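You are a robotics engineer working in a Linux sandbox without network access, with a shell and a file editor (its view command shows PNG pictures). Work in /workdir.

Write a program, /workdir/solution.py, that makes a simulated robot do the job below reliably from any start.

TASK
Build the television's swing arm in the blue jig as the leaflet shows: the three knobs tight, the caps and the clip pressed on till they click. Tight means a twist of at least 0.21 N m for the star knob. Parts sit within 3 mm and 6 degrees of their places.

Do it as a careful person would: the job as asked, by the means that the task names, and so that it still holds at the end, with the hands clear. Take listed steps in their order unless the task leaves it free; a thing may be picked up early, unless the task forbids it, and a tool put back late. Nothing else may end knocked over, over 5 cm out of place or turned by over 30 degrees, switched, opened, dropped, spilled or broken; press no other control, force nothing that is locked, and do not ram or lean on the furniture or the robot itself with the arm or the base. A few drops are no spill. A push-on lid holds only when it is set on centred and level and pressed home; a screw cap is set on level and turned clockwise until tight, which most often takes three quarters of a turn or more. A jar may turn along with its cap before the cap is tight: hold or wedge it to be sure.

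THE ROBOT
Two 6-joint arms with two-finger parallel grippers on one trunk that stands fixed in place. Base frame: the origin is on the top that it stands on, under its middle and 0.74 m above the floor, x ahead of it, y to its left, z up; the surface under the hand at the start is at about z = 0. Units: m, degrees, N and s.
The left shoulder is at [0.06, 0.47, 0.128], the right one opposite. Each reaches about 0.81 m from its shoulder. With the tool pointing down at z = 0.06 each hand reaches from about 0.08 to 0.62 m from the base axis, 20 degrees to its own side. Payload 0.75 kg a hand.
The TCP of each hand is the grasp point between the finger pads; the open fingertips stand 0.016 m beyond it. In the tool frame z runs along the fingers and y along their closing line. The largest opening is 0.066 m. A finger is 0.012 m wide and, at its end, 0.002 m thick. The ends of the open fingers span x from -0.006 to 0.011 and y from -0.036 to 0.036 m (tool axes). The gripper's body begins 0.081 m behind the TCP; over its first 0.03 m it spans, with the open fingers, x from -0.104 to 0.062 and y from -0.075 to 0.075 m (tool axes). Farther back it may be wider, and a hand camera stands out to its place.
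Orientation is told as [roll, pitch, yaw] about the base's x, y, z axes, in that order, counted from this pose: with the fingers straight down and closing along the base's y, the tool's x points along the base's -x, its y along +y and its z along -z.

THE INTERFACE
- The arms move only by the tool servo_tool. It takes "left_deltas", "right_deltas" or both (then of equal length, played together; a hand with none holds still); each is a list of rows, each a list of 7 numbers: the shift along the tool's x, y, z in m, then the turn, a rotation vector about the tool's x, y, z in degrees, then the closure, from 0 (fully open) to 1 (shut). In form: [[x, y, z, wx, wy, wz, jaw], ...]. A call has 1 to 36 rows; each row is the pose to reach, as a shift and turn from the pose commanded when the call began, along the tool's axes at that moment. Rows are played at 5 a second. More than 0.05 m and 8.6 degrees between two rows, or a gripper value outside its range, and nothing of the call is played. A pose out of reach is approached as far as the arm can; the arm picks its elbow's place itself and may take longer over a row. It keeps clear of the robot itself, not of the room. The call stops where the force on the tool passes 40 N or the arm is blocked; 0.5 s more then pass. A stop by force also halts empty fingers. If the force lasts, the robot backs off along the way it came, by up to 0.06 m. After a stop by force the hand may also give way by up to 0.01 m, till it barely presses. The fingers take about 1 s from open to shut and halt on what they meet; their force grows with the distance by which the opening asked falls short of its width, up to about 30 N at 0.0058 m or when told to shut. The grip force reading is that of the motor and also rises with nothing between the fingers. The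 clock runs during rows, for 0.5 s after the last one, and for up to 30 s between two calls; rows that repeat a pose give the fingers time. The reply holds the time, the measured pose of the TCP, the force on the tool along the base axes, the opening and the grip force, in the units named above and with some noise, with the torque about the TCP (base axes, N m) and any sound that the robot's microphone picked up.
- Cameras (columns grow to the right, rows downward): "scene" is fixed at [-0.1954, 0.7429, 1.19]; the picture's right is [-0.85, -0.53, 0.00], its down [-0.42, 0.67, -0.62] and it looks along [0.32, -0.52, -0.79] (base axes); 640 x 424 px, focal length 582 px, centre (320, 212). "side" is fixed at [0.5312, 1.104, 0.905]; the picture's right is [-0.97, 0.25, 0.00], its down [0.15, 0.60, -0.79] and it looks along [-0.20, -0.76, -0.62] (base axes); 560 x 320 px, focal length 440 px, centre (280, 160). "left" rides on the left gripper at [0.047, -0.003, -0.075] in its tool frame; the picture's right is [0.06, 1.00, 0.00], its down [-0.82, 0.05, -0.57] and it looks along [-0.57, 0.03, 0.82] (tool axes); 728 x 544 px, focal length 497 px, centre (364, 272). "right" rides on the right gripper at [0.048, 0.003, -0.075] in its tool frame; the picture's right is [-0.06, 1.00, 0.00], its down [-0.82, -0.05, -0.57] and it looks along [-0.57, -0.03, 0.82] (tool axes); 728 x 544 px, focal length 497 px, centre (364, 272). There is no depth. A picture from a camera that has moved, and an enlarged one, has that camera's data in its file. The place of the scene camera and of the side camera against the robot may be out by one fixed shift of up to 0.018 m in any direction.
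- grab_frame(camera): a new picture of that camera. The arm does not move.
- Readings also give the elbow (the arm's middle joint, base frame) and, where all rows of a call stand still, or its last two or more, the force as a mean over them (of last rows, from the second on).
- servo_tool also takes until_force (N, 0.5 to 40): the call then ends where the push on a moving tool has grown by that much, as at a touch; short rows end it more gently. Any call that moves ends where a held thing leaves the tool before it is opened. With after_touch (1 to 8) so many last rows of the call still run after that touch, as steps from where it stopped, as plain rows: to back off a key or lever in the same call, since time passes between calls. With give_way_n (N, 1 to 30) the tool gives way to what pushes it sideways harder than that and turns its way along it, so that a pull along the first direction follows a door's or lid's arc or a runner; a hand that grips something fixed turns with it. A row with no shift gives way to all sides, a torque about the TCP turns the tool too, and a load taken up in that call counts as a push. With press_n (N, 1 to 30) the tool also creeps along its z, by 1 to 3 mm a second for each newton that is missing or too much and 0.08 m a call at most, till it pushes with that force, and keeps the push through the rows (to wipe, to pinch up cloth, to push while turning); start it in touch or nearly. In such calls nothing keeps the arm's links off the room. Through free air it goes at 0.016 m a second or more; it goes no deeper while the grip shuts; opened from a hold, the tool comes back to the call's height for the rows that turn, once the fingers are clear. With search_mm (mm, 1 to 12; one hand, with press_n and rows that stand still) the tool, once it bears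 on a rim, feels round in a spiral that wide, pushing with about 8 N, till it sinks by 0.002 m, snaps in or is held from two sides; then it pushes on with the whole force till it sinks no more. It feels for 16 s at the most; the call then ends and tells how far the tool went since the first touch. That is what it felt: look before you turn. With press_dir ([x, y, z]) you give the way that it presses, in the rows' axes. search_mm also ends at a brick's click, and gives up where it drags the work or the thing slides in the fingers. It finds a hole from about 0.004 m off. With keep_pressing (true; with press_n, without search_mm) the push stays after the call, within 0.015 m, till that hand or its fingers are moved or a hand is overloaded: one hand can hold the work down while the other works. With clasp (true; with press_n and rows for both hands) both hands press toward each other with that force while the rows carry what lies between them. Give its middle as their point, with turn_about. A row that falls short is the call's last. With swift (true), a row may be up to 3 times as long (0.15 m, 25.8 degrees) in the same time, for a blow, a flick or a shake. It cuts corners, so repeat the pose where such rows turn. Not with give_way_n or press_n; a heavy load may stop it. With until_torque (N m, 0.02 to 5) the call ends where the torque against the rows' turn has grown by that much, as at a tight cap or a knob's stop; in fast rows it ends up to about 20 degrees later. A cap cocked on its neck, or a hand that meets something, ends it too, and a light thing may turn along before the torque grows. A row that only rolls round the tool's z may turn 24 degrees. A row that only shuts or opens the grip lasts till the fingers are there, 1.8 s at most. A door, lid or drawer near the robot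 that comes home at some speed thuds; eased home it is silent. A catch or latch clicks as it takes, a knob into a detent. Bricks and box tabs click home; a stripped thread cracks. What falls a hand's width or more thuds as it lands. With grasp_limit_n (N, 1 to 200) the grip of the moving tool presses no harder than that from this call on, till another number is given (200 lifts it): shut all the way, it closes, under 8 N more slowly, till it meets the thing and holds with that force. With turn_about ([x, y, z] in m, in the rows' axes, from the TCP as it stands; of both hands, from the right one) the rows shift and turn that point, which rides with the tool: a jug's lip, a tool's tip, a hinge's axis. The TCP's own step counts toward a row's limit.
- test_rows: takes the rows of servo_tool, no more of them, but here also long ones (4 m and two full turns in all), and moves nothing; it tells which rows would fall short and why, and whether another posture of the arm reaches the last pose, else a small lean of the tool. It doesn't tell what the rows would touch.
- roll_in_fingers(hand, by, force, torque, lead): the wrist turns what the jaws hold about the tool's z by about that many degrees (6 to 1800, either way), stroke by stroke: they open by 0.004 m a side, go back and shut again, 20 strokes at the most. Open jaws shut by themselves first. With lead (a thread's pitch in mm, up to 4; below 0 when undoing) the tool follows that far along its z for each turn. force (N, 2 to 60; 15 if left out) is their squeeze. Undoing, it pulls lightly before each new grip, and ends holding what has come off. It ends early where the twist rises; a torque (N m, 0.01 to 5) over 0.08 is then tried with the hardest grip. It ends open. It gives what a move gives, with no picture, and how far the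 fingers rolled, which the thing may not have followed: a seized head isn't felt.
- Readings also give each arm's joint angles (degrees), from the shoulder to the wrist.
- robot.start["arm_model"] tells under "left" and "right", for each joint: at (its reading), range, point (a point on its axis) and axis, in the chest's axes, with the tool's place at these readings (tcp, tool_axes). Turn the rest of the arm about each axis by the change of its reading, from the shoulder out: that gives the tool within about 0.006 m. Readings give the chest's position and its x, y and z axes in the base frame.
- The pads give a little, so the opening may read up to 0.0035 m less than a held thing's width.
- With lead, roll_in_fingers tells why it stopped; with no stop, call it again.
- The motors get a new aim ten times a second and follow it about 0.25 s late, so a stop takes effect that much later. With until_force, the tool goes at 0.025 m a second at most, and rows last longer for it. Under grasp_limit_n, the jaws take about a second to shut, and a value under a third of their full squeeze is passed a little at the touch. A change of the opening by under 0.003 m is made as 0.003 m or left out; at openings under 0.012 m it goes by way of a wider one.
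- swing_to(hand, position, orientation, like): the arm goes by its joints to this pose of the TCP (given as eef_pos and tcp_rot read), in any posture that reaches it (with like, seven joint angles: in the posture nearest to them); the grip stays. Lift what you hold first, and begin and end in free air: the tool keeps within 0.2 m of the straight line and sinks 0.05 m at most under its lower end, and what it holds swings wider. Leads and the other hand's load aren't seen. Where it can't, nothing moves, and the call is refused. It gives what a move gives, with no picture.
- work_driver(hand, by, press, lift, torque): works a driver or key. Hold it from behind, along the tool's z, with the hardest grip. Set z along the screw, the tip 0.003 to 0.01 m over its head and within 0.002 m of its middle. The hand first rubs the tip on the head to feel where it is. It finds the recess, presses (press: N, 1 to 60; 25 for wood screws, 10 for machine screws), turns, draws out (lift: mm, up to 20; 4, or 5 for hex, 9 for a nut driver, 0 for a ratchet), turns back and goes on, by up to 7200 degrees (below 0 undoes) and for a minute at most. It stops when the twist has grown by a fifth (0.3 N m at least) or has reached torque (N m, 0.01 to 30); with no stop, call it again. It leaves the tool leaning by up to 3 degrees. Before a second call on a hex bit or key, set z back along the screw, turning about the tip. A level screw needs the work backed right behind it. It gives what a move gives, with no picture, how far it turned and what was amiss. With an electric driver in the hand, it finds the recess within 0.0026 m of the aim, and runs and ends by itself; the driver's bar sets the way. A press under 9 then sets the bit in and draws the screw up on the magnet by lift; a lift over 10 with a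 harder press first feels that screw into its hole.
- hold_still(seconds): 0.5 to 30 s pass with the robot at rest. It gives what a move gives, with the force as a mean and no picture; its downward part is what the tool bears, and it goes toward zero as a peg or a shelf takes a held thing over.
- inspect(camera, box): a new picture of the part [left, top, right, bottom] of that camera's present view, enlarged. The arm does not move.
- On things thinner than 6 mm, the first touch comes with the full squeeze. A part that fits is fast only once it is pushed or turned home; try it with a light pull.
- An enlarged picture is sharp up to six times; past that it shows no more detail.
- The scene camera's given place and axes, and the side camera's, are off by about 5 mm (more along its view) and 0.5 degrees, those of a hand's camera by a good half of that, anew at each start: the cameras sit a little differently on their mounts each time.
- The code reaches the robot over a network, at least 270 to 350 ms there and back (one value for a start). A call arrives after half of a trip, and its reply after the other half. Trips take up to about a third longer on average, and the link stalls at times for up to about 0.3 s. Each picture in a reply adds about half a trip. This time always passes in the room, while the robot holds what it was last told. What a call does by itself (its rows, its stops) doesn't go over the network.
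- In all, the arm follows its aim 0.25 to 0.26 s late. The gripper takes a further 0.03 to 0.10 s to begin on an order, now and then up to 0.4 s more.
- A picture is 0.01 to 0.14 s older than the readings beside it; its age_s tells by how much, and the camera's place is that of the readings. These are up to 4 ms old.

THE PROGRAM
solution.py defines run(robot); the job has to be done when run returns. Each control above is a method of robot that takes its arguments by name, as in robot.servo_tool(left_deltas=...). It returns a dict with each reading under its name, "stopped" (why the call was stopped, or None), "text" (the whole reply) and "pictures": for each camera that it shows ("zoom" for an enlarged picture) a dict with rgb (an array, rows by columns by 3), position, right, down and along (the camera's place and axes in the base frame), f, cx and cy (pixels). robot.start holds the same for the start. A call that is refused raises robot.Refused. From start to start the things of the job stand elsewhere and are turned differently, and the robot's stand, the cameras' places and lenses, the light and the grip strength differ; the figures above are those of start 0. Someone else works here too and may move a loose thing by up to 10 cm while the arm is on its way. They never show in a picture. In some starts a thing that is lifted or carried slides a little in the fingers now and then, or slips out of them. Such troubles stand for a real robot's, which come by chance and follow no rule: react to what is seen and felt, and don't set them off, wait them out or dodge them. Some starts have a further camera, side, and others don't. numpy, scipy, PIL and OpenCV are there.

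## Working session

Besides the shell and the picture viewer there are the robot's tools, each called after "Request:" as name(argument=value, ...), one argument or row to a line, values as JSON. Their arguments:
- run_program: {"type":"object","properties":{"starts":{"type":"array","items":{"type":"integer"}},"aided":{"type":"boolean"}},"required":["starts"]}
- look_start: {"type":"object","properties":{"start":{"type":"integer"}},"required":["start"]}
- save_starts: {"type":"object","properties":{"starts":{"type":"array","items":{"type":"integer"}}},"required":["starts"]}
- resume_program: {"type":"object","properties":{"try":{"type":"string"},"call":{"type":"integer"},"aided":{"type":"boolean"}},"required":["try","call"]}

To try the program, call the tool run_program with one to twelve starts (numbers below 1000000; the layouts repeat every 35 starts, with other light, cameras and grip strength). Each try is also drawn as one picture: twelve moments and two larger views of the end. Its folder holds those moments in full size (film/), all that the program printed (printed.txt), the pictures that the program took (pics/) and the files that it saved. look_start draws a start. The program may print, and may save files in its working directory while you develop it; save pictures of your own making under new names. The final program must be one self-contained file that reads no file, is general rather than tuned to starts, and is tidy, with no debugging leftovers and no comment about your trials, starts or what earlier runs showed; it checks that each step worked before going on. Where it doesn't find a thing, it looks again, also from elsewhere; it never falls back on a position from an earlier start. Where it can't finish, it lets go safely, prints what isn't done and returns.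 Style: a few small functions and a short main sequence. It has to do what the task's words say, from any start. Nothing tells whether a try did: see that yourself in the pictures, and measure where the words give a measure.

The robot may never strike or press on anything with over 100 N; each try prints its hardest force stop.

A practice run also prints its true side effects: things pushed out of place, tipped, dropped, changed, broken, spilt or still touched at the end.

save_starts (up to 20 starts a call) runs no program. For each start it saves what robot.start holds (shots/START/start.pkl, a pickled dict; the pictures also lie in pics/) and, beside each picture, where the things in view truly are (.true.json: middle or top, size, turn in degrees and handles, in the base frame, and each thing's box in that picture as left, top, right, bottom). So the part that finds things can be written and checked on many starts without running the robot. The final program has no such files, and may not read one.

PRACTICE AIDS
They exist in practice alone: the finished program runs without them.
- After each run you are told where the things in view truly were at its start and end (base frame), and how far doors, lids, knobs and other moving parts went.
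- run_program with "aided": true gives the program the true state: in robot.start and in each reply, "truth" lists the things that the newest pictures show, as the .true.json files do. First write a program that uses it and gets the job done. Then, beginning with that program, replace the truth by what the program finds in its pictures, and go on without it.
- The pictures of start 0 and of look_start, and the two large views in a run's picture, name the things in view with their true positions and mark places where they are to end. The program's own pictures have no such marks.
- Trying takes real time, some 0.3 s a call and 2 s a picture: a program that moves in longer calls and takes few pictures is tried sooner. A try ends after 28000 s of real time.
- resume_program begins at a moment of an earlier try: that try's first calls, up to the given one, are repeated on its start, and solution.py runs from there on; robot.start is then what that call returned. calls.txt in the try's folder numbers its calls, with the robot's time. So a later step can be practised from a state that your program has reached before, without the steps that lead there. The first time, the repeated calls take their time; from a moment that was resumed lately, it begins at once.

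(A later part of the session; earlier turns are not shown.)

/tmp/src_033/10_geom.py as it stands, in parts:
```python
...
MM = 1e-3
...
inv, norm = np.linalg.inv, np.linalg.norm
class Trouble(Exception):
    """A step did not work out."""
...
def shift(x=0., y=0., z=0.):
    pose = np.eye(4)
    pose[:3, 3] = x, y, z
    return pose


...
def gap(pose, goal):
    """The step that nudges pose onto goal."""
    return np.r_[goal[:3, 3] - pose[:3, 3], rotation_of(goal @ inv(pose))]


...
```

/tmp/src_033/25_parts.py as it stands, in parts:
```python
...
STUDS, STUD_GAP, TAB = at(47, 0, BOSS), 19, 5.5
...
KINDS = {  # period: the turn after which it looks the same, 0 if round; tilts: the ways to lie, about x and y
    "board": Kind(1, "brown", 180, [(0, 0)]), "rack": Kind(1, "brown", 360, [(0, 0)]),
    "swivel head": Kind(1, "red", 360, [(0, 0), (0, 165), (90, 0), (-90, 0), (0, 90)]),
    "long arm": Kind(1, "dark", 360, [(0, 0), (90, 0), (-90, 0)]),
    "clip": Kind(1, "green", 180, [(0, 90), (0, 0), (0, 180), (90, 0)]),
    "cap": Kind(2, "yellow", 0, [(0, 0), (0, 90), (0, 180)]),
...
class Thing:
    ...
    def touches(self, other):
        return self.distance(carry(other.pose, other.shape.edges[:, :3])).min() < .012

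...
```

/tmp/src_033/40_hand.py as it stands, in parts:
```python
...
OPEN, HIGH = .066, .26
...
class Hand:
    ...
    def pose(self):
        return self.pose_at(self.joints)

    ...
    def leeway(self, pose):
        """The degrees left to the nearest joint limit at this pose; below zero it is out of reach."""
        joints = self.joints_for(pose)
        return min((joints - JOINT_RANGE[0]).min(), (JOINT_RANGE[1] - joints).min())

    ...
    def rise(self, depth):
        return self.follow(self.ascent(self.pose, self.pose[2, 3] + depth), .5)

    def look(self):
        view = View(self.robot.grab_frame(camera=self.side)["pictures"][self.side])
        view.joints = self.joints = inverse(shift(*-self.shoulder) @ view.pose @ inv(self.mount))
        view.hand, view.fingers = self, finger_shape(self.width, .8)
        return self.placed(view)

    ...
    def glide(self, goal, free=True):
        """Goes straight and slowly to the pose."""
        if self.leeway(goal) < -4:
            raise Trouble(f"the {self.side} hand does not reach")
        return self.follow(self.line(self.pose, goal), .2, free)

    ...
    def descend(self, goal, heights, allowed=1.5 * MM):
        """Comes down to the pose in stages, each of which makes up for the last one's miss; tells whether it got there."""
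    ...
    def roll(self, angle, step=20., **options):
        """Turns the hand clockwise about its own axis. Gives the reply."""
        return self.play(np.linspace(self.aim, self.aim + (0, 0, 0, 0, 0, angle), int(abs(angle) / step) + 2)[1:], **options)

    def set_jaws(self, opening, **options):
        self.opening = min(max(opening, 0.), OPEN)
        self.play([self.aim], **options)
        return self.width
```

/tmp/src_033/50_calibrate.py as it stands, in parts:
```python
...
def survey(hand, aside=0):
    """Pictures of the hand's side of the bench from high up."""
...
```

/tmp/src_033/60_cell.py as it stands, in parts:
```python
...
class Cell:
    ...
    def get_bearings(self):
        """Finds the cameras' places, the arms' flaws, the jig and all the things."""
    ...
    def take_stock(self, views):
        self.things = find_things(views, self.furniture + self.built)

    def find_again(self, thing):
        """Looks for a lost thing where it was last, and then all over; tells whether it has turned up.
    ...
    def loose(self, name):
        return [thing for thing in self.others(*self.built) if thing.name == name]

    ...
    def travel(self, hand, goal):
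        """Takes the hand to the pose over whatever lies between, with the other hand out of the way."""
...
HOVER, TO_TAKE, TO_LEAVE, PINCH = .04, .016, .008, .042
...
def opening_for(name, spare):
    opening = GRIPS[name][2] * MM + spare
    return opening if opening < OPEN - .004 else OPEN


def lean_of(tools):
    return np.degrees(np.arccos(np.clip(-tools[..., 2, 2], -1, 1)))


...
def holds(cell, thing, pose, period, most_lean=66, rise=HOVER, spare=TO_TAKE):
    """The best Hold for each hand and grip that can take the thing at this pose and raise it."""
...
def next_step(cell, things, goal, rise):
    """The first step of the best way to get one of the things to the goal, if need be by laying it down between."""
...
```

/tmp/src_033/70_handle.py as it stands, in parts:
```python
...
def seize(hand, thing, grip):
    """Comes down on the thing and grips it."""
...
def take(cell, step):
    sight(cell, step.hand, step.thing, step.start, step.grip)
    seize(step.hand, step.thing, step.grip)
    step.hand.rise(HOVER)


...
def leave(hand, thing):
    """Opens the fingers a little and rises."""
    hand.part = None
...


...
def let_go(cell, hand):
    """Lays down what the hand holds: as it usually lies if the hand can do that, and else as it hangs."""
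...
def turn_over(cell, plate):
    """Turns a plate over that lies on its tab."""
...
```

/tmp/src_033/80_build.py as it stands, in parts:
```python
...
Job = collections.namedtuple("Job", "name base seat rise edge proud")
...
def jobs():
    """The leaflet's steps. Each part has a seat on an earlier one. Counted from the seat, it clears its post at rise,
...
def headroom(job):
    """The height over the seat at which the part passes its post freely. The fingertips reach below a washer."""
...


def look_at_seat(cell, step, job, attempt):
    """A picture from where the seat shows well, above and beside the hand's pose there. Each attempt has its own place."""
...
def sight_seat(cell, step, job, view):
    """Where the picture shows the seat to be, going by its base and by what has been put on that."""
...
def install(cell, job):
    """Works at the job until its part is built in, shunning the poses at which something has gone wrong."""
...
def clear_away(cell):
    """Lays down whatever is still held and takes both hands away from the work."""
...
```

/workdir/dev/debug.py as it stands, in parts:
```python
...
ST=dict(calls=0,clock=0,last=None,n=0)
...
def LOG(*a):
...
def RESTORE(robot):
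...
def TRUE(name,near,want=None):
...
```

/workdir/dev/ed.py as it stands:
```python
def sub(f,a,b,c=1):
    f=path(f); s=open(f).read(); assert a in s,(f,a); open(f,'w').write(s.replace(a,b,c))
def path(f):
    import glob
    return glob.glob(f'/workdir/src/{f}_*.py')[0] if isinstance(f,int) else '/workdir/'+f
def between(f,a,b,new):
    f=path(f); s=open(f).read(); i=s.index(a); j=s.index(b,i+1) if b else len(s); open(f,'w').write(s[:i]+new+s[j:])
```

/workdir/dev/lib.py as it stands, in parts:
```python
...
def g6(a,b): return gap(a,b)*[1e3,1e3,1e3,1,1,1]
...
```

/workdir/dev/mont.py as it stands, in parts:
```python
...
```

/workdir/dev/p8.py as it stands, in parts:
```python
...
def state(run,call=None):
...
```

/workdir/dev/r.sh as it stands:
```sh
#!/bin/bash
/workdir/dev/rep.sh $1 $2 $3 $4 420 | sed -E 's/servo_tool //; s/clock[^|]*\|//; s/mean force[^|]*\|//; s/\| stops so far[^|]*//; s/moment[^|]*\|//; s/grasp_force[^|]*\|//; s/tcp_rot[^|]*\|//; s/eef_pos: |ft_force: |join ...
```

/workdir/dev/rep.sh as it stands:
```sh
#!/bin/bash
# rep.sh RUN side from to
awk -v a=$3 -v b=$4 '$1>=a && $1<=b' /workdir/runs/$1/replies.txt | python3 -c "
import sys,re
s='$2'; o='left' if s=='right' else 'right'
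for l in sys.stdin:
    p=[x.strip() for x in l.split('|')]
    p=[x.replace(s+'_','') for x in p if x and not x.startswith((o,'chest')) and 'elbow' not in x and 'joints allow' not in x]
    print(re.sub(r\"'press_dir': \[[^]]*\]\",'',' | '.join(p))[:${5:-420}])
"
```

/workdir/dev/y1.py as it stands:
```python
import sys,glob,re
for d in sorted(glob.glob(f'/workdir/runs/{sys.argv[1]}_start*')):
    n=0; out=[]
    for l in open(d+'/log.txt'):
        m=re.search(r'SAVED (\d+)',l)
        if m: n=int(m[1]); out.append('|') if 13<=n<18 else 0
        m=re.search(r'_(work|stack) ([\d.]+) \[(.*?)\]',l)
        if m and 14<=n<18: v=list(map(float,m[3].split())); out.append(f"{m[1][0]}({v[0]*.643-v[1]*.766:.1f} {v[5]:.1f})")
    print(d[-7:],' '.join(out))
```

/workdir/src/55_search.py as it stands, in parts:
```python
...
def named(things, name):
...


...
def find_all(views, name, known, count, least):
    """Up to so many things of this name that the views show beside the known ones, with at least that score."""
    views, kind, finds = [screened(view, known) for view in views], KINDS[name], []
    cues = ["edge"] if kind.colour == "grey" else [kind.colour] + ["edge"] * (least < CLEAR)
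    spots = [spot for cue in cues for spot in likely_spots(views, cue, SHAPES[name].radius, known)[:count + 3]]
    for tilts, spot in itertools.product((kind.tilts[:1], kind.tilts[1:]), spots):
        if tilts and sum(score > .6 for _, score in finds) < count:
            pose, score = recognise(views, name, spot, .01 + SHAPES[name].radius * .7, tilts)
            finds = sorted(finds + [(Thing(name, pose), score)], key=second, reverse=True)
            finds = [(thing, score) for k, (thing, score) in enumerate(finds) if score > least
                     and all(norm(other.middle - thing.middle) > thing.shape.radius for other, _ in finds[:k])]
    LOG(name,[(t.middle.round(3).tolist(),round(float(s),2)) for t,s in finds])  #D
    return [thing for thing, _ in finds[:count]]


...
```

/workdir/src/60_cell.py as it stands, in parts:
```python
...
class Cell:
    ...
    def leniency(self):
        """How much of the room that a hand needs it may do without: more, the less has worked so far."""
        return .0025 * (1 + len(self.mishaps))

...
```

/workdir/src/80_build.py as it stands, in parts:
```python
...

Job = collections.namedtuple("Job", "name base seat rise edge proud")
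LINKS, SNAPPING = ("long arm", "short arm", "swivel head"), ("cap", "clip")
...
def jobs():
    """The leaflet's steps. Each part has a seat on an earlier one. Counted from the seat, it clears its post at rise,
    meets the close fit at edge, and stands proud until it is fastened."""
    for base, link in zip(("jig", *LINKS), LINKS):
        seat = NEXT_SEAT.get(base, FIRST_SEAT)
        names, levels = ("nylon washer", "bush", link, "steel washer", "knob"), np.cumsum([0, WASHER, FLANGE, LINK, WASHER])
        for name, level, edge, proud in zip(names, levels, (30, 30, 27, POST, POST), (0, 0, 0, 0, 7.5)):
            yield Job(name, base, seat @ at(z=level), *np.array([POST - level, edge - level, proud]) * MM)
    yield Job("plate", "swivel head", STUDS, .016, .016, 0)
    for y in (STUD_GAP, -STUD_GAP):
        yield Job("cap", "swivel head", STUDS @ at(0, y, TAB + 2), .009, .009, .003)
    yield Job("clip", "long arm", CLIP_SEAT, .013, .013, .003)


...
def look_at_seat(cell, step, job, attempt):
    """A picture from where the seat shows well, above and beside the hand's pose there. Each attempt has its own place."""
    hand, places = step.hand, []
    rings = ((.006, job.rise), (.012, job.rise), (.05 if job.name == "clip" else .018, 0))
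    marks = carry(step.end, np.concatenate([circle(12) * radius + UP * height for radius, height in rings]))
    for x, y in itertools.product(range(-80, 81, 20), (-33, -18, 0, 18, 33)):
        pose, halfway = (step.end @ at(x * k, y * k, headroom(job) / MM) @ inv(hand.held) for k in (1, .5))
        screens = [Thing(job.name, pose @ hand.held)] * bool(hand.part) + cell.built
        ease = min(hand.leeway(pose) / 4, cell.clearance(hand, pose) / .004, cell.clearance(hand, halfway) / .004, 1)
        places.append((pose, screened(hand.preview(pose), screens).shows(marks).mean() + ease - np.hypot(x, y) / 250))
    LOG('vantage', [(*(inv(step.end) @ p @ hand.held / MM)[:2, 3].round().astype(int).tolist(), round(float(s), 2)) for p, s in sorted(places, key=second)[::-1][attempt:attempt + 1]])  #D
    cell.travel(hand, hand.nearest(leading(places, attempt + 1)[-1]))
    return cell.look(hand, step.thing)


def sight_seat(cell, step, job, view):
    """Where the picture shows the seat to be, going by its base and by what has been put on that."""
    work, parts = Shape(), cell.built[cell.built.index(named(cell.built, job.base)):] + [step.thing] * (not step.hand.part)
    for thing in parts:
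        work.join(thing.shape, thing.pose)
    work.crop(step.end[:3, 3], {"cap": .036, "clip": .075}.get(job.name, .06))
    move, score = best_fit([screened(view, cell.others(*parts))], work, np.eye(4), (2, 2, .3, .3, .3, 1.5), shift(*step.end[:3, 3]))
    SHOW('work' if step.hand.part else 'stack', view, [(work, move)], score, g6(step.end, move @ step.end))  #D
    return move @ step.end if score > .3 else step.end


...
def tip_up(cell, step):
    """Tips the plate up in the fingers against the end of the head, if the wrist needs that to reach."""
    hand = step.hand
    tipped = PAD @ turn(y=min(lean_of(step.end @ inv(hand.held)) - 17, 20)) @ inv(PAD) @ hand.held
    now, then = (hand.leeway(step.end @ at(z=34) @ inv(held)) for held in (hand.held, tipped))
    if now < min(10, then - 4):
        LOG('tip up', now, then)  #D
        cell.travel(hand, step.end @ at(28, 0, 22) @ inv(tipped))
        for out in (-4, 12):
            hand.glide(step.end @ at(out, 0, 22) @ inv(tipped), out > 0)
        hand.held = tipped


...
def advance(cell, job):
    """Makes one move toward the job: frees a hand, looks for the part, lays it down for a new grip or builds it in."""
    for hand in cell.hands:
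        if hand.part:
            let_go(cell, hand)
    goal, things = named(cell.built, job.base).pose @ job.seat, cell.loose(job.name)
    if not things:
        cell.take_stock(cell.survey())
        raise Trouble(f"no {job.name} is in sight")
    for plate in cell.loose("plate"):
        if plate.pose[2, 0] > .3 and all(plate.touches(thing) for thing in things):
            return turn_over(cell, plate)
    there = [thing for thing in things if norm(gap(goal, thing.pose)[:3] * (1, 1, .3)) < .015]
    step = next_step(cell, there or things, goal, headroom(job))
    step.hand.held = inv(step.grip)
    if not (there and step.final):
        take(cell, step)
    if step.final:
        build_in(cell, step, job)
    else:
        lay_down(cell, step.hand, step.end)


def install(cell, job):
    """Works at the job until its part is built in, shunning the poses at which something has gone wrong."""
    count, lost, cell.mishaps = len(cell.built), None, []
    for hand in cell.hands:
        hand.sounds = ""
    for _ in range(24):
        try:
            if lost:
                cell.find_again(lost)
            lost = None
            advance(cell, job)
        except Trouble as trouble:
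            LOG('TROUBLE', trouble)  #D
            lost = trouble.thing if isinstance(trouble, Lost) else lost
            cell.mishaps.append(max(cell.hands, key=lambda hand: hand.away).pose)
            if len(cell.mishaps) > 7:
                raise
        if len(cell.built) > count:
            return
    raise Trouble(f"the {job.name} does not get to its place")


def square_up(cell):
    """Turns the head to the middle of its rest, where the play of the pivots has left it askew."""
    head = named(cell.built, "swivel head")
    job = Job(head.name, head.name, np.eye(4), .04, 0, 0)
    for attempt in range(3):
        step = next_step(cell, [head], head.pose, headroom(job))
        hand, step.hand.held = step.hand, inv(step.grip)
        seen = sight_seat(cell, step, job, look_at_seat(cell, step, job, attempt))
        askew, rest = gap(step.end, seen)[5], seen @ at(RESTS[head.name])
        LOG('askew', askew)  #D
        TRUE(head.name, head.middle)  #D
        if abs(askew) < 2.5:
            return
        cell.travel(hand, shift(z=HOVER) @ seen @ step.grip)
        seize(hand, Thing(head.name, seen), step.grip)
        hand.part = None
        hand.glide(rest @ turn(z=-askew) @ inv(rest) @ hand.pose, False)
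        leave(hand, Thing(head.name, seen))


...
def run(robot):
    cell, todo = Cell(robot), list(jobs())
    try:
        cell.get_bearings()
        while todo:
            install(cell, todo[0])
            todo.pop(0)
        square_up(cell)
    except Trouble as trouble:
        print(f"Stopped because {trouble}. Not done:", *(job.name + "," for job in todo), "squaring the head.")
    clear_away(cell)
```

```bash
cd /workdir/dev; cat > /tmp/e.py <<'E'
from ed import *
sub(55,'sum(score > .6 for _, score in finds) < count','sum(score > .7 for _, score in finds) < count')
sub(80,'"name base seat rise edge proud")','"name base seat rise edge proud scope", defaults=[.06])')
sub(80,'''meets the close fit at edge, and stands proud until it is fastened."""''','''meets the close fit at edge, and stands proud until it is fastened. What lies within scope shows where the seat is."""''')
sub(80,'.009, .009, .003)','.009, .009, .003, .036)')
sub(80,'.013, .013, .003)','.013, .013, .003, .075)')
sub(80,'(.05 if job.name == "clip" else .018, 0)','(.05 if job.scope > .07 else .018, 0)')
sub(80,'{"cap": .036, "clip": .075}.get(job.name, .06)','job.scope')
between(80,'    if not things:\n        cell.take_stock','    step = next_step(cell, there or','''    there = [thing for thing in things if norm(gap(goal, thing.pose)[:3] * (1, 1, .3)) < .015]
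    if not things or len(cell.mishaps) == 4 and not there:
        cell.take_stock(cell.survey())
        raise Trouble(f"no {job.name} is in sight")
    for plate in cell.loose("plate"):
        if plate.pose[2, 0] > .3 and all(plate.touches(thing) for thing in things):
            return turn_over(cell, plate)
''')
sub(80,'len(cell.mishaps) > 7','len(cell.mishaps) > 8')
sub(60,'return .0025 * (1 + len(self.mishaps))','return .0025 * min(1 + len(self.mishaps), 6)')
sub(80,'''def square_up(cell):''','''def fetch_out(cell, thing):
    """Lays the part in the open if the finished arm would shut it in."""
    later, planned = copy.copy(cell), list(cell.built)
    for job in jobs():
        planned.append(Thing(job.name, named(planned, job.base).pose @ job.seat))
    later.things = cell.furniture + planned
    if not holds(later, thing, thing.pose, KINDS[thing.name].period):
        later.things += cell.things
        try:
            step = next_step(cell, [thing], thing.pose, HOVER)
            take(cell, step)
            let_go(later, step.hand)
        except Trouble:
            clear_away(cell)
            cell.find_again(thing)


def square_up(cell):''')
sub(80,'np.eye(4), .04, 0, 0)','np.eye(4), .04, 0, 0, .09)')
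sub(80,'hand, step.hand.held = step.hand, inv(step.grip)\n        seen','hand = step.hand\n        hand.held = inv(step.grip)\n        hand.set_jaws(OPEN)\n        seen')
sub(80,'''        cell.get_bearings()
''','''        cell.get_bearings()
        for clip in cell.loose("clip"):
            fetch_out(cell, clip)
''')
E
PYTHONPATH=. python3 /tmp/e.py; cat t1.py; cat build.sh
```

```text
def run(robot):
    try:
        cell=RESTORE(robot)
        for job in list(jobs())[len(cell.built)-1:]: install(cell,job)
        square_up(cell)
    except Exception: LOG(traceback.format_exc())
    try: clear_away(ST['cell'])
    except Exception: LOG(traceback.format_exc())
#!/bin/bash
# build.sh [extra files...]  -> solution.py (debug) ; build.sh final -> stripped
cd /workdir
if [ "$1" = final ]; then cat src/*.py | grep -v '#D$' > solution.py; else cat src/*.py dev/debug.py "$@" > solution.py; fi
python3 -c "import runpy;runpy.run_path('solution.py')"
```

```bash
cd /workdir; cat > dev/t1.py <<'E'
def run(robot):
    try:
        cell=RESTORE(robot)
        if len(cell.built)==1:
            for clip in cell.loose('clip'): fetch_out(cell,clip)
        for job in list(jobs())[len(cell.built)-1:]: install(cell,job)
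        square_up(cell)
    except Exception: LOG(traceback.format_exc())
    try: clear_away(ST['cell'])
    except Exception: LOG(traceback.format_exc())
E
echo "033_start61 918" > dev/resume.txt; dev/build.sh dev/t1.py; grep -n "^ *9[0-9][0-9]\b" runs/033_start61/calls.txt | head -2; wc -l runs/033_start61/calls.txt; sed -n '916,922p' runs/033_start61/calls.txt | cut -c1-140
```

```text
900:900 2211.6 s servo_tool
901:901 2213.5 s servo_tool
932 runs/033_start61/calls.txt
916 2247.5 s servo_tool
917 2248.7 s servo_tool
918 2250.6 s servo_tool
919 2255.4 s servo_tool
920 2260.5 s servo_tool
921 2262.2 s servo_tool
922 2262.6 s grab_frame
```

Request:
resume_program(
  try="033_start61",
  call=918,
  aided=true,
)

```text
start 61: the program ran to its end; ended at 2337 s after 42 calls; force stops 0; side effects: none; picture: runs/034_start61/film.png
truly, at the start (base frame, m): nylon washer middle [0.276, -0.217, 0.02], turned 83.0 degrees; flanged bush middle [0.486, 0.021, 0.012], turned -68.0 degrees; long arm middle [0.242, 0.571, 0.035], turned 79.0 degrees; steel washer middle [0.34, -0.224, 0.02], turned 83.0 degrees; nylon washer middle [0.269, -0.28, 0.02], turned 83.0 degrees; flanged bush middle [0.277, -0.459, 0.012], turned 155.0 degrees; short arm middle [0.093, 0.1, 0.035], turned 20.0 degrees; steel washer middle [0.333, -0.287, 0.02], turned 83.0 degrees; nylon washer middle [0.262, -0.344, 0.02], turned 83.0 degrees; flanged bush middle [0.157, -0.133, 0.012], turned 15.0 degrees; swivel head middle [0.419, 0.578, 0.02], turned 14.0 degrees; steel washer middle [0.325, -0.351, 0.02], turned 83.0 degrees; television plate middle [0.431, 0.458, 0.013], turned 178.0 degrees; star knob middle [0.139, -0.225, 0.009], turned -121.0 degrees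; star knob middle [0.508, -0.196, 0.009], turned -78.0 degrees; star knob middle [0.428, -0.431, 0.009], turned -32.0 degrees
truly, at the end (base frame, m): flanged bush middle [0.304, 0.07, 0.079], turned -84.0 degrees; long arm middle [0.321, 0.139, 0.076], turned -104.0 degrees; steel washer middle [0.305, 0.071, 0.094], turned 137.0 degrees; nylon washer middle [0.304, 0.07, 0.065], turned 87.0 degrees; short arm middle [0.328, 0.021, 0.106], turned -65.0 degrees; swivel head middle [0.335, -0.044, 0.119], turned -135.0 degrees; steel washer middle [0.351, -0.028, 0.124], turned 89.0 degrees; television plate middle [0.316, -0.064, 0.13], turned -134.0 degrees; star knob middle [0.338, 0.205, 0.075], turned -87.0 degrees; star knob middle [0.351, -0.029, 0.134], turned -110.0 degrees; star knob middle [0.304, 0.071, 0.105], turned 9.0 degrees; lock cap middle [0.304, -0.048, 0.136], turned -118.0 degrees; lock cap middle [0.331, -0.075, 0.136], turned 50.0 degrees; cable clip middle [0.321, 0.138, 0.063], turned -103.0 degrees; peg board middle [0.292, -0.291, 0.012], turned -96.0 degrees; plate stand middle [0.471, 0.46, 0.012], turned -88.0 degrees
```

```bash
cd /workdir; cut -c1-170 runs/034_start61/log.txt; dev/r.sh 034_start61 right 918 945 | cut -c1-120
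```

```text
[918 0s] step swivel head right -0.56 final [ 0.354 -0.027  0.099] 0.0 [ 0.354 -0.027  0.099] 0.0 [56.267 38.602 52.789 -0.529 89.248 17.785]
[919 2252s] vantage [(0, 0, 1.22)]
[923 2264s] a_stack 0.614 [-3.   0.9 -0.   0.6  0.7  3.6]
[923 2264s] askew 3.5564
[923 2264s]   TRUE swivel head [0.335, -0.044, 0.119] -134.0 tilt 0 [0.099, 0.139] 
[926 2272s]   stage [ 0.1  0.1  7.1  0.1 -0.3 -0.2]
[930 2277s] width 0.0333 [-0.8 -0.9 -3.3 -0.5 -0.1 -0.2]
[933 2283s] step swivel head right -0.56 final [ 0.354 -0.027  0.099] 0.0 [ 0.354 -0.027  0.099] 0.0 [56.267 38.602 52.789 -0.529 89.248 17.785]
[934 2285s] vantage [(20, 0, 1.14)]
[936 2288s] a_stack 0.5583 [-2.8  1.3 -0.4  0.6  0.4  4.7]
[936 2288s] askew 4.701
[936 2288s]   TRUE swivel head [0.335, -0.044, 0.119] -134.0 tilt 0 [0.099, 0.139] 
[939 2296s]   stage [-0.1 -0.3  3.8  0.2  0.   0.1]
[943 2301s] width 0.0333 [ 0.1 -0.5  2.9  0.5 -0.3 -0.2]
[946 2307s] step swivel head right -0.56 final [ 0.354 -0.027  0.099] 0.0 [ 0.354 -0.027  0.099] 0.0 [56.267 38.602 52.789 -0.529 89.248 17.785]
[947 2309s] vantage [(0, 18, 1.12)]
[949 2312s] a_stack 0.5984 [-3.   0.6  0.1 -0.1  0.5  3.1]
[949 2312s] askew 3.0769
[949 2312s]   TRUE swivel head [0.335, -0.044, 0.119] -134.0 tilt 0 [0.099, 0.139] 
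[952 2320s]   stage [-0.3 -0.8  9.   0.3 -0.1  0.1]
[955 2324s] width 0.0333 [-1.3 -1.4 -4.5 -0.5  0.5  0.1]
919 {1}  [0.3003 -0.4504 0.2603] |  [1.2 -0.7 0.4] |   0.0659 |  [4.6 -21.9 0.0 105.9 0.0 96.2 6.0]
920 {'left19}  [0.3003 -0.4504 0.2603] |  [1.0 -0.1 0.7] |  0.0659 |  [4.6 -21.9 0.0 105.9 0.0 96.2 6.0]
921 {21}  [0.3913 -0.0951 0.2031] |  [-15.6 -18.5 -8.0] |  0.0659 |  [48.5 32.1 0.0 47.9 0.0 101.4 15.9]
922 {4}  [0.3584 -0.0296 0.1733] |  [-16.2 -23.9 -10.4] |  0.0659 |  [55.9 40.8 0.0 38.3 0.0 102.0 17.8]
923 grab_frame {'camera': 'right'} taken
924 {7}  [0.355 -0.0268 0.1458] |  [19.9 26.5 6.0] |  0.0659 |  [56.2 40.7 0.0 43.9 0.5 97.5 14.3]
925 {9}  [0.3524 -0.0283 0.1393] |  [16.9 24.6 5.6] |  0.05 |  [56.3 37.7 0.0 50.4 0.5 92.1 13.8]
926 {5}  [0.3538 -0.028 0.1254] |  [9.1 13.0 3.9] |  0.05 |  [56.3 37.6 0.0 53.3 0.1 89.0 14.4]
927 {4}  [0.3535 -0.0287 0.1224] |  [-6.1 -10.3 -2.4] |  0.05 |  [56.3 37.6 0.0 53.8 0.1 88.6 14.4]
928 {2}  [0.3539 -0.0282 0.1219] |  [4.4 5.2 5.8] |  0.05 |  [56.3 37.6 0.0 53.9 0.1 88.4 14.4]
929 {2}  [0.3532 -0.0289 0.1167] |  [-0.2 -1.0 3.5] |  0.05 |  [56.3 38.1 0.0 53.9 0.1 88.6 14.4]
930 {1}  [0.3529 -0.0291 0.1151] |  [-0.5 -1.9 2.5] |   0.0333 |  [56.4 38.4 0.0 53.8 0.1 88.8 14.4]
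931 {5}  [0.3534 -0.0288 0.115] |  [5.0 8.3 6.4] |  0.0333 |  [56.3 38.4 0.0 53.8 0.1 88.6 17.2]
932 {1}  [0.353 -0.0289 0.1131] |  [8.0 13.0 5.0] |   0.0422 |  [56.3 38.4 0.0 54.2 0.3 88.3 17.8]
933 {6}  [0.3539 -0.0294 0.1534] |  [-12.8 -19.7 -8.7] |  0.0422 |  [56.2 38.5 0.0 46.3 0.2 95.9 18.1]
934 {1}  [0.3543 -0.0297 0.1535] |  [-7.9 -10.1 -4.5] |   0.0659 |  [56.2 38.5 0.0 46.3 0.1 95.9 18.1]
935 {8}  [0.3425 -0.0407 0.1712] |  [17.8 24.1 6.8] |  0.0659 |  [56.8 35.0 0.0 49.1 -0.3 97.4 18.5]
936 grab_frame {'camera': 'right'} taken
937 {8}  [0.3524 -0.0271 0.1601] |  [14.8 24.1 6.8] |  0.0659 |  [56.5 38.1 0.0 45.7 0.2 96.1 13.1]
938 {8}  [0.3536 -0.0281 0.1375] |  [15.8 25.8 5.6] |  0.05 |  [56.3 37.6 0.0 50.8 0.2 91.5 12.9]
939 {5}  [0.3537 -0.028 0.1218] |  [15.1 22.7 4.2] |  0.05 |  [56.3 37.6 0.0 53.9 0.2 88.3 12.9]
940 {5}  [0.3539 -0.0281 0.121] |  [0.8 2.5 0.8] |  0.05 |  [56.3 37.6 0.0 54.1 0.2 88.1 13.2]
941 {1}  [0.354 -0.0284 0.1208] |  [0.9 1.7 2.0] |  0.05 |  [56.3 37.6 0.0 54.1 0.1 88.1 13.2]
942 {1}  [0.3539 -0.0286 0.1208] |  [3.2 5.8 4.7] |  0.05 |  [56.3 37.6 0.0 54.1 0.1 88.2 13.2]
943 {1}  [0.3538 -0.0283 0.1209] |  [-12.2 -16.7 -0.9] |   0.0333 |  [56.3 37.6 0.0 54.1 0.1 88.2 13.2]
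944 {6}  [0.354 -0.0284 0.1208] |  [-1.0 2.2 0.1] |  0.0333 |  [56.3 37.6 0.0 54.1 0.1 88.2 16.8]
945 {1}  [0.3546 -0.029 0.1207] |  [0.0 2.1 -0.9] |   0.0422 |  [56.3 37.6 0.0 54.1 0.0 88.2 17.4]
```

```bash
cd /workdir; grep -E "^(93[0-2]|94[3-5]|95[5-7]) " runs/034_start61/replies.txt | sed -E 's/^([0-9]+).*right_moment: (\[[^]]*\]).*right_grasp_force: ([0-9.]+).*/\1 \2 \3/'; grep -h twist runs/033_start61/log.txt | cut -c1-60 | tr '\n' ' '; python3 dev/y1.py 031 2>&1 | tail -14 | cut -c1-200
```

```text
930 [-0.24, 0.3, 0.01] 30.8
931 [-0.44, 0.01, 0.2] 31.2
932 [-0.35, 0.11, 0.01] 0.0
943 [0.33, -0.29, -0.06] 30.8
944 [0.24, -0.21, 0.17] 30.9
945 [0.32, -0.11, 0.04] 0.0
955 [0.0, 0.13, 0.02] 31.4
956 [-0.01, 0.08, 0.2] 31.1
957 [-0.3, 0.05, 0.03] 0.0
[263 611s]   twist 0.5 -63.8449 [462 1076s]   twist 0.35 -30.9962 [463 1078s]   twist 0.31 -28.1057 [464 1079s]   twist 0.27 -24.6128 [465 1080s]   twist 0.19 -21.3737 [466 1082s]   twist 0.15 -18.177 [467 1083s]   twist 0.04 -14.7479 [468 1084s]   twist 0.12 -11.987 [469 1085s]   twist 0.17 -9.0265 [470 1087s]   twist 0.3 -6.4415 [471 1088s]   twist 0.39 -4.0366 [647 1522s]   twist 0.39 -21.4253 _start0 | | w(0.5 -1.5) s(1.2 -1.9) | w(0.7 -0.6) s(0.8 -0.3) | w(0.6 -0.3) s(1.0 -0.1) | w(0.8 0.0) s(0.5 0.4)
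start11 | | w(-1.7 0.6) s(-1.0 3.3) | w(0.6 3.1) s(0.7 2.8) | w(1.8 2.7) s(2.0 2.6) | w(1.1 3.6) s(1.0 3.6)
start14 | | w(-0.4 0.6) s(-0.9 -0.2) | w(-1.9 -1.4) w(-0.9 -0.8) s(-0.3 -0.3) | w(0.0 -0.7) s(-0.5 -0.5) | w(0.5 -0.0) s(-0.1 0.0)
start16 | | w(0.4 0.0) s(0.8 -0.6) | w(-0.2 -0.6) s(-0.6 -1.0) | w(-1.1 -0.6) s(-0.6 -1.5) | w(0.3 -0.4) s(-0.5 0.1)
start21 | | w(1.6 2.2) s(0.7 0.9) | w(-0.6 -2.1) s(-0.2 -1.6) | w(-0.3 -1.5) s(-0.3 -1.3) | w(-0.3 -1.5) s(-0.5 -1.3)
start24 | | w(-2.5 3.0) s(-3.5 3.1) | w(-0.5 3.9) s(-0.4 2.8) | w(-0.6 3.6) s(-0.5 3.1) | w(0.4 4.6) s(0.3 6.1)
start25 | | w(-2.0 3.4) s(-3.0 4.5) | w(0.4 4.4) s(0.3 4.8) | w(0.7 4.2) s(0.4 4.0) | w(1.4 5.2) s(0.8 5.3)
start28 | | w(0.6 0.4) s(1.2 -1.1) | w(0.9 -0.3) w(0.6 0.0) s(0.6 0.2) | w(0.8 0.2) s(0.5 -0.7) | w(0.8 0.8) s(1.0 1.9)
start30 | | w(-0.5 -1.2) s(-0.8 0.8) | w(0.5 0.7) s(0.7 0.8) | w(-0.1 0.7) s(-0.5 -0.2) | w(0.4 1.1) w(1.2 1.0) s(1.3 1.2)
start32 | | w(-0.1 -3.2) s(-0.8 -1.4) | w(-2.9 -1.6) s(-3.1 -2.8) | w(-2.8 -2.8) s(-2.5 -3.0) | w(-2.2 -2.3) s(-2.8 -1.7)
start33 | | w(-0.4 -0.2) s(-0.4 -0.1) | w(-1.4 -2.1) s(-1.3 -2.5) | w(-0.7 -3.2) s(-1.0 -2.6) | w(-0.1 -2.3) s(-0.9 -0.8)
_start6 | | w(-1.5 1.6) s(-1.3 0.2) | w(-0.6 0.5) s(-0.6 0.7) | w(-0.2 -0.2) s(-0.5 -1.2) | w(-0.3 1.6) s(-0.3 -0.6)
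```

```bash
cd /workdir; cat > dev/t4.py <<'E'
def run(robot):
    try:
        cell=RESTORE(robot)
        head = named(cell.built, "swivel head")
        job = Job(head.name, head.name, np.eye(4), .04, 0, 0, .09)
        step = next_step(cell, [head], head.pose, headroom(job))
        hand = step.hand; hand.held = inv(step.grip); hand.set_jaws(OPEN)
        seen = sight_seat(cell, step, job, look_at_seat(cell, step, job, 0))
        cell.travel(hand, shift(z=HOVER) @ seen @ step.grip)
        seize(hand, Thing(head.name, seen), step.grip); hand.part=None
        for a in [3]*7+[-3]*10:
            hand.roll(a,2); hand.look(); T={t['name']:t for t in ST['truth']}
            LOG(a,hand.twist,hand.joints[5].round(1),[(n[:9],T[n]['centre'][:2],T[n]['yaw']) for n in ('swivel head','television plate','short arm') if n in T],[t['yaw'] for t in ST['truth'] if 'knob' in t['name']])
            if abs(hand.twist)>1: break
        leave(hand, Thing(head.name, seen))
    except Exception: LOG(traceback.format_exc())
E
dev/build.sh dev/t4.py
```

```text
(no output)
```

Request:
resume_program(
  try="033_start61",
  call=918,
  aided=true,
)

```text
start 61: the program ran to its end; ended at 2299 s after 34 calls; force stops 0; side effects: none; picture: runs/035_start61/film.png
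truly, at the start (base frame, m): nylon washer middle [0.276, -0.217, 0.02], turned 83.0 degrees; flanged bush middle [0.486, 0.021, 0.012], turned -68.0 degrees; long arm middle [0.242, 0.571, 0.035], turned 79.0 degrees; steel washer middle [0.34, -0.224, 0.02], turned 83.0 degrees; nylon washer middle [0.269, -0.28, 0.02], turned 83.0 degrees; flanged bush middle [0.277, -0.459, 0.012], turned 155.0 degrees; short arm middle [0.093, 0.1, 0.035], turned 20.0 degrees; steel washer middle [0.333, -0.287, 0.02], turned 83.0 degrees; nylon washer middle [0.262, -0.344, 0.02], turned 83.0 degrees; flanged bush middle [0.157, -0.133, 0.012], turned 15.0 degrees; swivel head middle [0.419, 0.578, 0.02], turned 14.0 degrees; steel washer middle [0.325, -0.351, 0.02], turned 83.0 degrees; television plate middle [0.431, 0.458, 0.013], turned 178.0 degrees; star knob middle [0.139, -0.225, 0.009], turned -121.0 degrees; star knob middle [0.508, -0.196, 0.009], turned -78.0 degrees; star knob middle [0.428, -0.431, 0.009], turned -32.0 degrees
truly, at the end (base frame, m): long arm middle [0.321, 0.139, 0.076], turned -104.0 degrees; steel washer middle [0.304, 0.071, 0.094], turned 137.0 degrees; nylon washer middle [0.303, 0.07, 0.065], turned 87.0 degrees; short arm middle [0.328, 0.021, 0.106], turned -65.0 degrees; swivel head middle [0.335, -0.043, 0.119], turned -134.0 degrees; steel washer middle [0.351, -0.028, 0.124], turned 90.0 degrees; television plate middle [0.316, -0.064, 0.13], turned -134.0 degrees; star knob middle [0.338, 0.205, 0.075], turned -87.0 degrees; star knob middle [0.351, -0.028, 0.134], turned -110.0 degrees; star knob middle [0.303, 0.071, 0.105], turned 9.0 degrees; lock cap middle [0.304, -0.048, 0.136], turned -118.0 degrees; lock cap middle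 [0.331, -0.075, 0.136], turned 51.0 degrees; cable clip middle [0.321, 0.139, 0.063], turned -103.0 degrees; plate stand middle [0.471, 0.46, 0.012], turned -88.0 degrees; peg board middle [0.292, -0.291, 0.012], turned -96.0 degrees; leaflet middle [0.658, 0.057, 0.133], turned -87.0 degrees
```

```bash
cd /workdir; cut -c1-220 runs/035_start61/log.txt
```

```text
[918 0s] step swivel head right -0.56 final [ 0.354 -0.027  0.099] 0.0 [ 0.354 -0.027  0.099] 0.0 [56.267 38.602 52.789 -0.529 89.248 17.785]
[919 2252s] vantage [(0, 0, 1.22)]
[923 2264s] a_stack 0.6132 [-3.   1.1  0.   0.5  0.8  3.6]
[926 2272s]   stage [ 0.1  0.3  5.8  0.2 -0.3 -0.1]
[930 2278s] width 0.0333 [-0.1 -0.6 -0.9 -0.  -0.2 -0.1]
[932 2279s] 3 0.25 16.5 [('swivel he', [0.335, -0.044], -134.0), ('televisio', [0.316, -0.064], -134.0), ('short arm', [0.328, 0.021], -65.0)] [-87.0, -110.0, 9.0]
[934 2281s] 3 0.13 19.7 [('swivel he', [0.335, -0.044], -134.0), ('televisio', [0.316, -0.064], -134.0), ('short arm', [0.328, 0.021], -65.0)] [-87.0, -110.0, 9.0]
[936 2283s] 3 0.08 23.0 [('swivel he', [0.335, -0.044], -134.0), ('televisio', [0.316, -0.064], -134.0), ('short arm', [0.328, 0.021], -65.0)] [-87.0, -110.0, 9.0]
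[938 2284s] 3 -0.01 26.2 [('swivel he', [0.335, -0.044], -134.0), ('televisio', [0.316, -0.064], -134.0), ('short arm', [0.328, 0.021], -65.0)] [-87.0, -110.0, 9.0]
[940 2286s] 3 -0.08 29.7 [('swivel he', [0.335, -0.044], -134.0), ('televisio', [0.316, -0.064], -134.0), ('short arm', [0.328, 0.021], -65.0)] [-87.0, -110.0, 9.0]
[942 2288s] 3 -0.05 32.0 [('swivel he', [0.335, -0.044], -134.0), ('televisio', [0.316, -0.064], -134.0), ('short arm', [0.328, 0.021], -65.0)] [-87.0, -110.0, 9.0]
[944 2290s] 3 0.31 34.4 [('swivel he', [0.335, -0.043], -134.0), ('televisio', [0.316, -0.064], -134.0), ('short arm', [0.328, 0.021], -65.0)] [-87.0, -110.0, 9.0]
[946 2292s] -3 -0.44 34.0 [('swivel he', [0.335, -0.043], -134.0), ('televisio', [0.316, -0.064], -134.0), ('short arm', [0.328, 0.021], -65.0)] [-87.0, -110.0, 9.0]
[948 2293s] -3 -0.87 32.7 [('swivel he', [0.335, -0.043], -134.0), ('televisio', [0.316, -0.064], -134.0), ('short arm', [0.328, 0.021], -65.0)] [-87.0, -110.0, 9.0]
[950 2295s] -3 -1.36 31.7 [('swivel he', [0.335, -0.043], -134.0), ('televisio', [0.316, -0.064], -134.0), ('short arm', [0.328, 0.021], -65.0)] [-87.0, -110.0, 9.0]
```

```bash
cd /workdir; python3 dev/mont.py 3 600 runs/035_start61/dbg/923a_stack.jpg runs/034_start61/dbg/949a_stack.jpg runs/033_start61/dbg/843a_stack.jpg
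```

```text
(no output)
```

View /workdir/view/a.png

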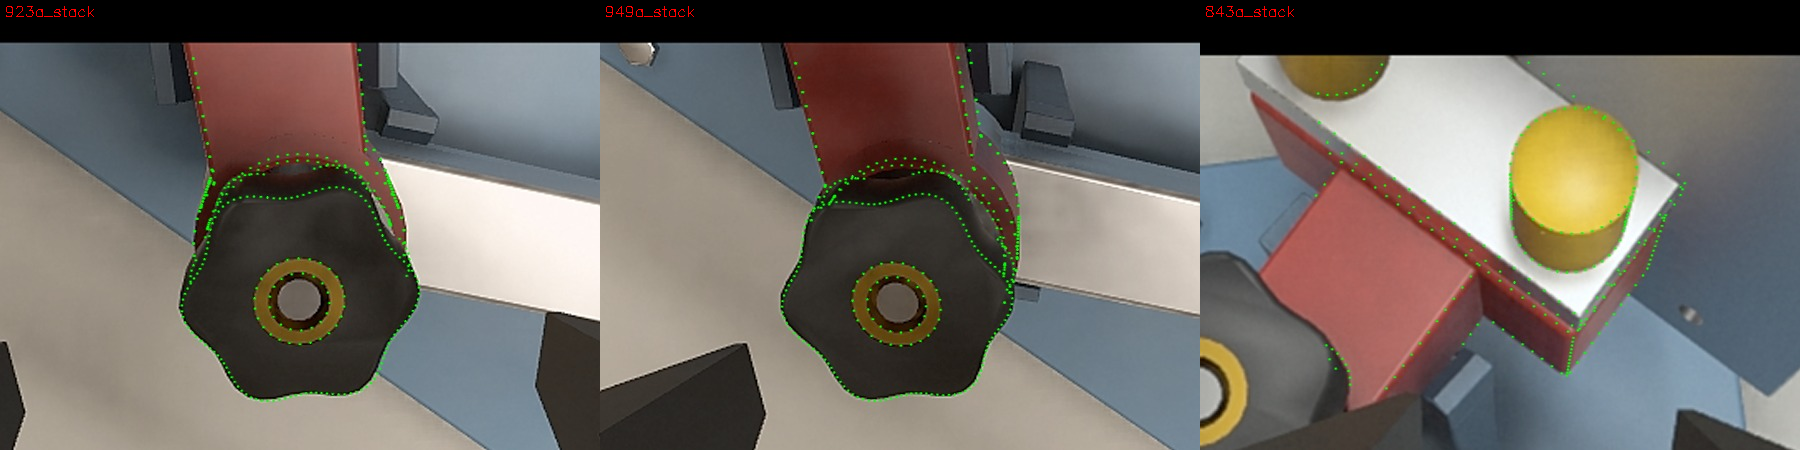

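```bash
cd /workdir/dev; cat > /tmp/e.py <<'E'
from ed import *
between(80,'def square_up(cell):','\n\n\ndef clear_away','''def square_up(cell):
    """Nudges the head to the middle of its rest with an open finger, where the play of the pivots has left it askew."""
    plate, job = named(cell.built, "plate"), Job("plate", "swivel head", STUDS, .016, 0, 0, .035)
    for attempt in range(4):
        step = next_step(cell, [plate], plate.pose, headroom(job))
        hand = step.hand
        hand.held = inv(step.grip)
        hand.set_jaws(OPEN)
        seen = sight_seat(cell, step, job, look_at_seat(cell, step, job, 0))
        askew = gap(plate.pose, seen)[5]
        LOG('askew', askew)  #D
        TRUE('swivel head', plate.middle)  #D
        if abs(askew) < 2.5 + attempt / 3:
            return
        push = -np.radians(askew) * STUDS[0, 3] - np.sign(askew) * (OPEN - opening_for("plate", 0)) / 2
        cell.travel(hand, shift(z=.03) @ seen @ step.grip)
        if hand.descend(shift(z=-.004) @ seen @ step.grip, (.02, .005), 2 * MM):
            for share in np.arange(1, 2.1, .2):
                if (inv(seen) @ hand.pose @ hand.held)[1, 3] / push < 1:
                    hand.glide(seen @ shift(0, push * share, -.004) @ step.grip, False)
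                    LOG('  pushed', push, g6(np.eye(4), inv(seen) @ hand.pose @ hand.held), hand.force)  #D
            hand.glide(seen @ shift(0, push / 3) @ step.grip)
        hand.rise(HOVER)
    raise Trouble("the swivel head stays askew")''')
E
PYTHONPATH=. python3 /tmp/e.py; cd ..; dev/build.sh dev/t1.py; cd dev; cat > p11.py <<'E'
import lib
from lib import *
from p8 import state
np.set_printoptions(precision=2)
lib.LOG=lambda *a:None
for d in sorted(glob.glob(f'/workdir/runs/03[13]_start*')):
    c=state(d.split('/')[-1])
    if len(c.built)<20: continue
    p=named(c.built,'plate')
    try: s=next_step(c,[p],p.pose,.034); print(d[-2:],s.hand.side,round(s.worth,1),s.final,round(lean_of(s.start@s.grip)),round(s.hand.leeway(s.start@s.grip)),end='; ')
    except Trouble as e: print(d[-2:],e,end='; ')
E
python3 p11.py
```

```text
t0 right -0.3 True 15 26; 11 left -3.3 True 45 17; 14 left -0.5 True 15 37; 16 right -0.3 True 15 26; 21 right -0.3 True 15 27; 24 left -0.5 True 15 37; 25 left -0.5 True 15 38; 28 right -0.4 True 15 26; 30 right -1.4 True 15 17; 32 left -0.5 True 15 36; 33 left -0.5 True 15 38; t6 right -0.5 True 15 19; 38 right -0.3 True 15 33; 39 right -1.5 True 15 17; 42 right -0.9 True 15 18; 45 right -1.4 True 15 17; 47 right -0.3 True 15 38; 48 right -1.2 True 15 18; 50 right -0.3 True 15 29; 52 right -1.6 True 15 16; 61 right -1.9 True 15 15; 66 right -0.4 True 15 26; 69 right -0.3 True 15 31; 
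```

Request:
resume_program(
  try="033_start61",
  call=918,
  aided=true,
)

```text
start 61: the program ran to its end; ended at 2396 s after 72 calls; force stops 0; side effects: none; picture: runs/036_start61/film.png
truly, at the start (base frame, m): nylon washer middle [0.276, -0.217, 0.02], turned 83.0 degrees; flanged bush middle [0.486, 0.021, 0.012], turned -68.0 degrees; long arm middle [0.242, 0.571, 0.035], turned 79.0 degrees; steel washer middle [0.34, -0.224, 0.02], turned 83.0 degrees; nylon washer middle [0.269, -0.28, 0.02], turned 83.0 degrees; flanged bush middle [0.277, -0.459, 0.012], turned 155.0 degrees; short arm middle [0.093, 0.1, 0.035], turned 20.0 degrees; steel washer middle [0.333, -0.287, 0.02], turned 83.0 degrees; nylon washer middle [0.262, -0.344, 0.02], turned 83.0 degrees; flanged bush middle [0.157, -0.133, 0.012], turned 15.0 degrees; swivel head middle [0.419, 0.578, 0.02], turned 14.0 degrees; steel washer middle [0.325, -0.351, 0.02], turned 83.0 degrees; television plate middle [0.431, 0.458, 0.013], turned 178.0 degrees; star knob middle [0.139, -0.225, 0.009], turned -121.0 degrees; star knob middle [0.508, -0.196, 0.009], turned -78.0 degrees; star knob middle [0.428, -0.431, 0.009], turned -32.0 degrees
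truly, at the end (base frame, m): long arm middle [0.321, 0.139, 0.076], turned -104.0 degrees; steel washer middle [0.304, 0.071, 0.094], turned 137.0 degrees; nylon washer middle [0.303, 0.07, 0.065], turned 87.0 degrees; short arm middle [0.328, 0.021, 0.106], turned -65.0 degrees; swivel head middle [0.335, -0.043, 0.119], turned -134.0 degrees; steel washer middle [0.35, -0.028, 0.124], turned 89.0 degrees; television plate middle [0.315, -0.063, 0.13], turned -134.0 degrees; star knob middle [0.338, 0.205, 0.075], turned -87.0 degrees; star knob middle [0.351, -0.028, 0.134], turned -110.0 degrees; star knob middle [0.304, 0.071, 0.105], turned 9.0 degrees; lock cap middle [0.304, -0.048, 0.136], turned -118.0 degrees; lock cap middle [0.331, -0.075, 0.136], turned 50.0 degrees; cable clip middle [0.321, 0.139, 0.063], turned -103.0 degrees; peg board middle [0.292, -0.291, 0.012], turned -96.0 degrees; plate stand middle [0.471, 0.46, 0.012], turned -88.0 degrees
```

```bash
cd /workdir; cut -c1-220 runs/036_start61/log.txt
```

```text
[918 0s] step plate right -1.9 final [ 0.318 -0.057  0.121] 15.0 [ 0.318 -0.057  0.121] 15.0 [ 56.024  41.027  46.778   3.683 107.251  18.232]
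[919 2253s] vantage [(0, 0, 1.78)]
[923 2266s] a_stack 0.5529 [ 0.  -2.3 -0.4 -0.2  0.   5.6]
[923 2266s] askew 5.6284
[923 2266s]   TRUE swivel head [0.335, -0.044, 0.119] -134.0 tilt 0 [0.099, 0.139] 
[926 2276s]   stage [ 0.5  0.6  5.   0.2 -0.   0.1]
[930 2282s]   pushed -0.0096 [-0.1 -4.6 -2.7  0.1 -0.1 -0.4] [-12.5 -24.3  -7.8]
[931 2283s]   pushed -0.0096 [-1.4 -4.6 -2.1  0.3  0.  -0.8] [ 0.6 -6.5  2.3]
[932 2284s]   pushed -0.0096 [-2.5 -4.8 -2.8  0.3  0.2 -1.1] [9.  4.3 7.6]
[933 2286s]   pushed -0.0096 [-2.6 -4.9 -2.9  0.3  0.2 -1.1] [ -1.  -11.9   1.2]
[934 2287s]   pushed -0.0096 [-2.6 -4.9 -3.   0.4 -0.  -1. ] [ -5.3 -22.3  -3.1]
[935 2288s]   pushed -0.0096 [-3.  -4.9 -4.1  0.5  0.2 -1.4] [ -1.9 -17.9  -1.5]
[937 2292s] step plate right -1.9 final [ 0.318 -0.057  0.121] 15.0 [ 0.318 -0.057  0.121] 15.0 [ 56.024  41.027  46.778   3.683 107.251  18.232]
[938 2294s] vantage [(0, 0, 1.78)]
[940 2298s] a_stack 0.6088 [-0.2 -1.9 -0.3  0.   0.1  5.6]
[940 2298s] askew 5.5869
[940 2298s]   TRUE swivel head [0.335, -0.043, 0.119] -134.0 tilt 0 [0.099, 0.139] 
[943 2307s]   stage [-0.5  0.9  8.6  0.2 -0.1  0.3]
[947 2313s]   pushed -0.0096 [ 0.5 -4.5 -5.4  0.4 -0.5 -0.6] [-11.1 -22.9  -5.5]
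[948 2315s]   pushed -0.0096 [-0.9 -4.7 -5.4  0.5 -0.6 -1. ] [ -7.  -19.8  -4.1]
[949 2316s]   pushed -0.0096 [-1.  -4.9 -5.4  0.5 -0.5 -0.9] [ 2.8 -5.5 -1.6]
[950 2317s]   pushed -0.0096 [-0.9 -4.9 -5.5  0.6 -0.5 -0.9] [ 7.2 -1.2 -0.2]
[951 2319s]   pushed -0.0096 [-1.6 -4.8 -3.5  0.8 -0.2 -1.1] [  0.9 -14.2  -5.3]
[952 2320s]   pushed -0.0096 [-1.9 -4.9 -3.5  0.9 -0.1 -1.4] [ -6.9 -28.1  -8.8]
[954 2325s] step plate right -1.9 final [ 0.318 -0.057  0.121] 15.0 [ 0.318 -0.057  0.121] 15.0 [ 56.024  41.027  46.778   3.683 107.251  18.232]
[955 2326s] vantage [(0, 0, 1.78)]
[957 2330s] a_stack 0.5733 [-0.4 -1.9 -0.4  0.1  0.2  5.6]
[957 2330s] askew 5.6405
[957 2330s]   TRUE swivel head [0.335, -0.043, 0.119] -134.0 tilt 0 [0.099, 0.139] 
[960 2340s]   stage [-0.3  0.2  5.6  0.1  0.2  0.2]
[964 2346s]   pushed -0.0096 [ 0.6 -4.6 -4.2  0.5 -0.5 -0.4] [-13.9 -26.3  -6.8]
[965 2347s]   pushed -0.0096 [-1.7 -4.2 -4.   0.7 -0.2 -0.6] [-12.8 -27.4  -6.6]
[966 2348s]   pushed -0.0096 [-1.6 -4.4 -4.   0.7 -0.2 -0.6] [ 2.3 -6.  -2.3]
[967 2349s]   pushed -0.0096 [-1.5 -4.4 -4.5  0.8 -0.2 -0.9] [11.8  7.1  3. ]
[968 2351s]   pushed -0.0096 [-1.5 -4.5 -4.5  0.9 -0.2 -0.9] [ -2.9 -18.7  -8. ]
[969 2352s]   pushed -0.0096 [-3.5 -4.5 -1.8  1.   0.5 -1.2] [ -7.8 -27.7  -9.5]
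[971 2356s] step plate right -1.9 final [ 0.318 -0.057  0.121] 15.0 [ 0.318 -0.057  0.121] 15.0 [ 56.024  41.027  46.778   3.683 107.251  18.232]
[972 2358s] vantage [(0, 0, 1.78)]
[974 2362s] a_stack 0.6013 [-0.3 -1.8 -0.3  0.1  0.1  5.7]
[974 2362s] askew 5.6724
[974 2362s]   TRUE swivel head [0.335, -0.043, 0.119] -134.0 tilt 0 [0.099, 0.139] 
[977 2371s]   stage [-0.4  0.   6.1  0.1 -0.2 -0.1]
[981 2378s]   pushed -0.0097 [-0.2 -4.6 -3.6  0.4 -0.3 -0.3] [-12.  -23.8  -7.1]
[982 2379s]   pushed -0.0097 [-0.1 -4.7 -3.6  0.5 -0.3 -0.3] [ -7.4 -19.3  -4.1]
[983 2380s]   pushed -0.0097 [-1.5 -4.6 -3.   0.7 -0.1 -0.7] [-12.3 -29.5  -7. ]
[984 2381s]   pushed -0.0097 [-1.7 -4.8 -3.1  0.7 -0.  -0.8] [12.5  8.9  8.2]
[985 2382s]   pushed -0.0097 [-1.8 -4.8 -3.1  0.9 -0.  -0.8] [  0.  -13.   -2.2]
[986 2383s]   pushed -0.0097 [-2.3 -4.6 -3.3  1.1  0.1 -1.4] [-10.  -31.8  -6.1]
[988 2388s] Traceback (most recent call last):
  File "solution.py", line 1843, in run
    square_up(cell)
    ~~~~~~~~~^^^^^^
  File "solution.py", line 1755, in square_up
    raise Trouble("the swivel head stays askew")
<run_path>.Trouble: the swivel head stays askew
```

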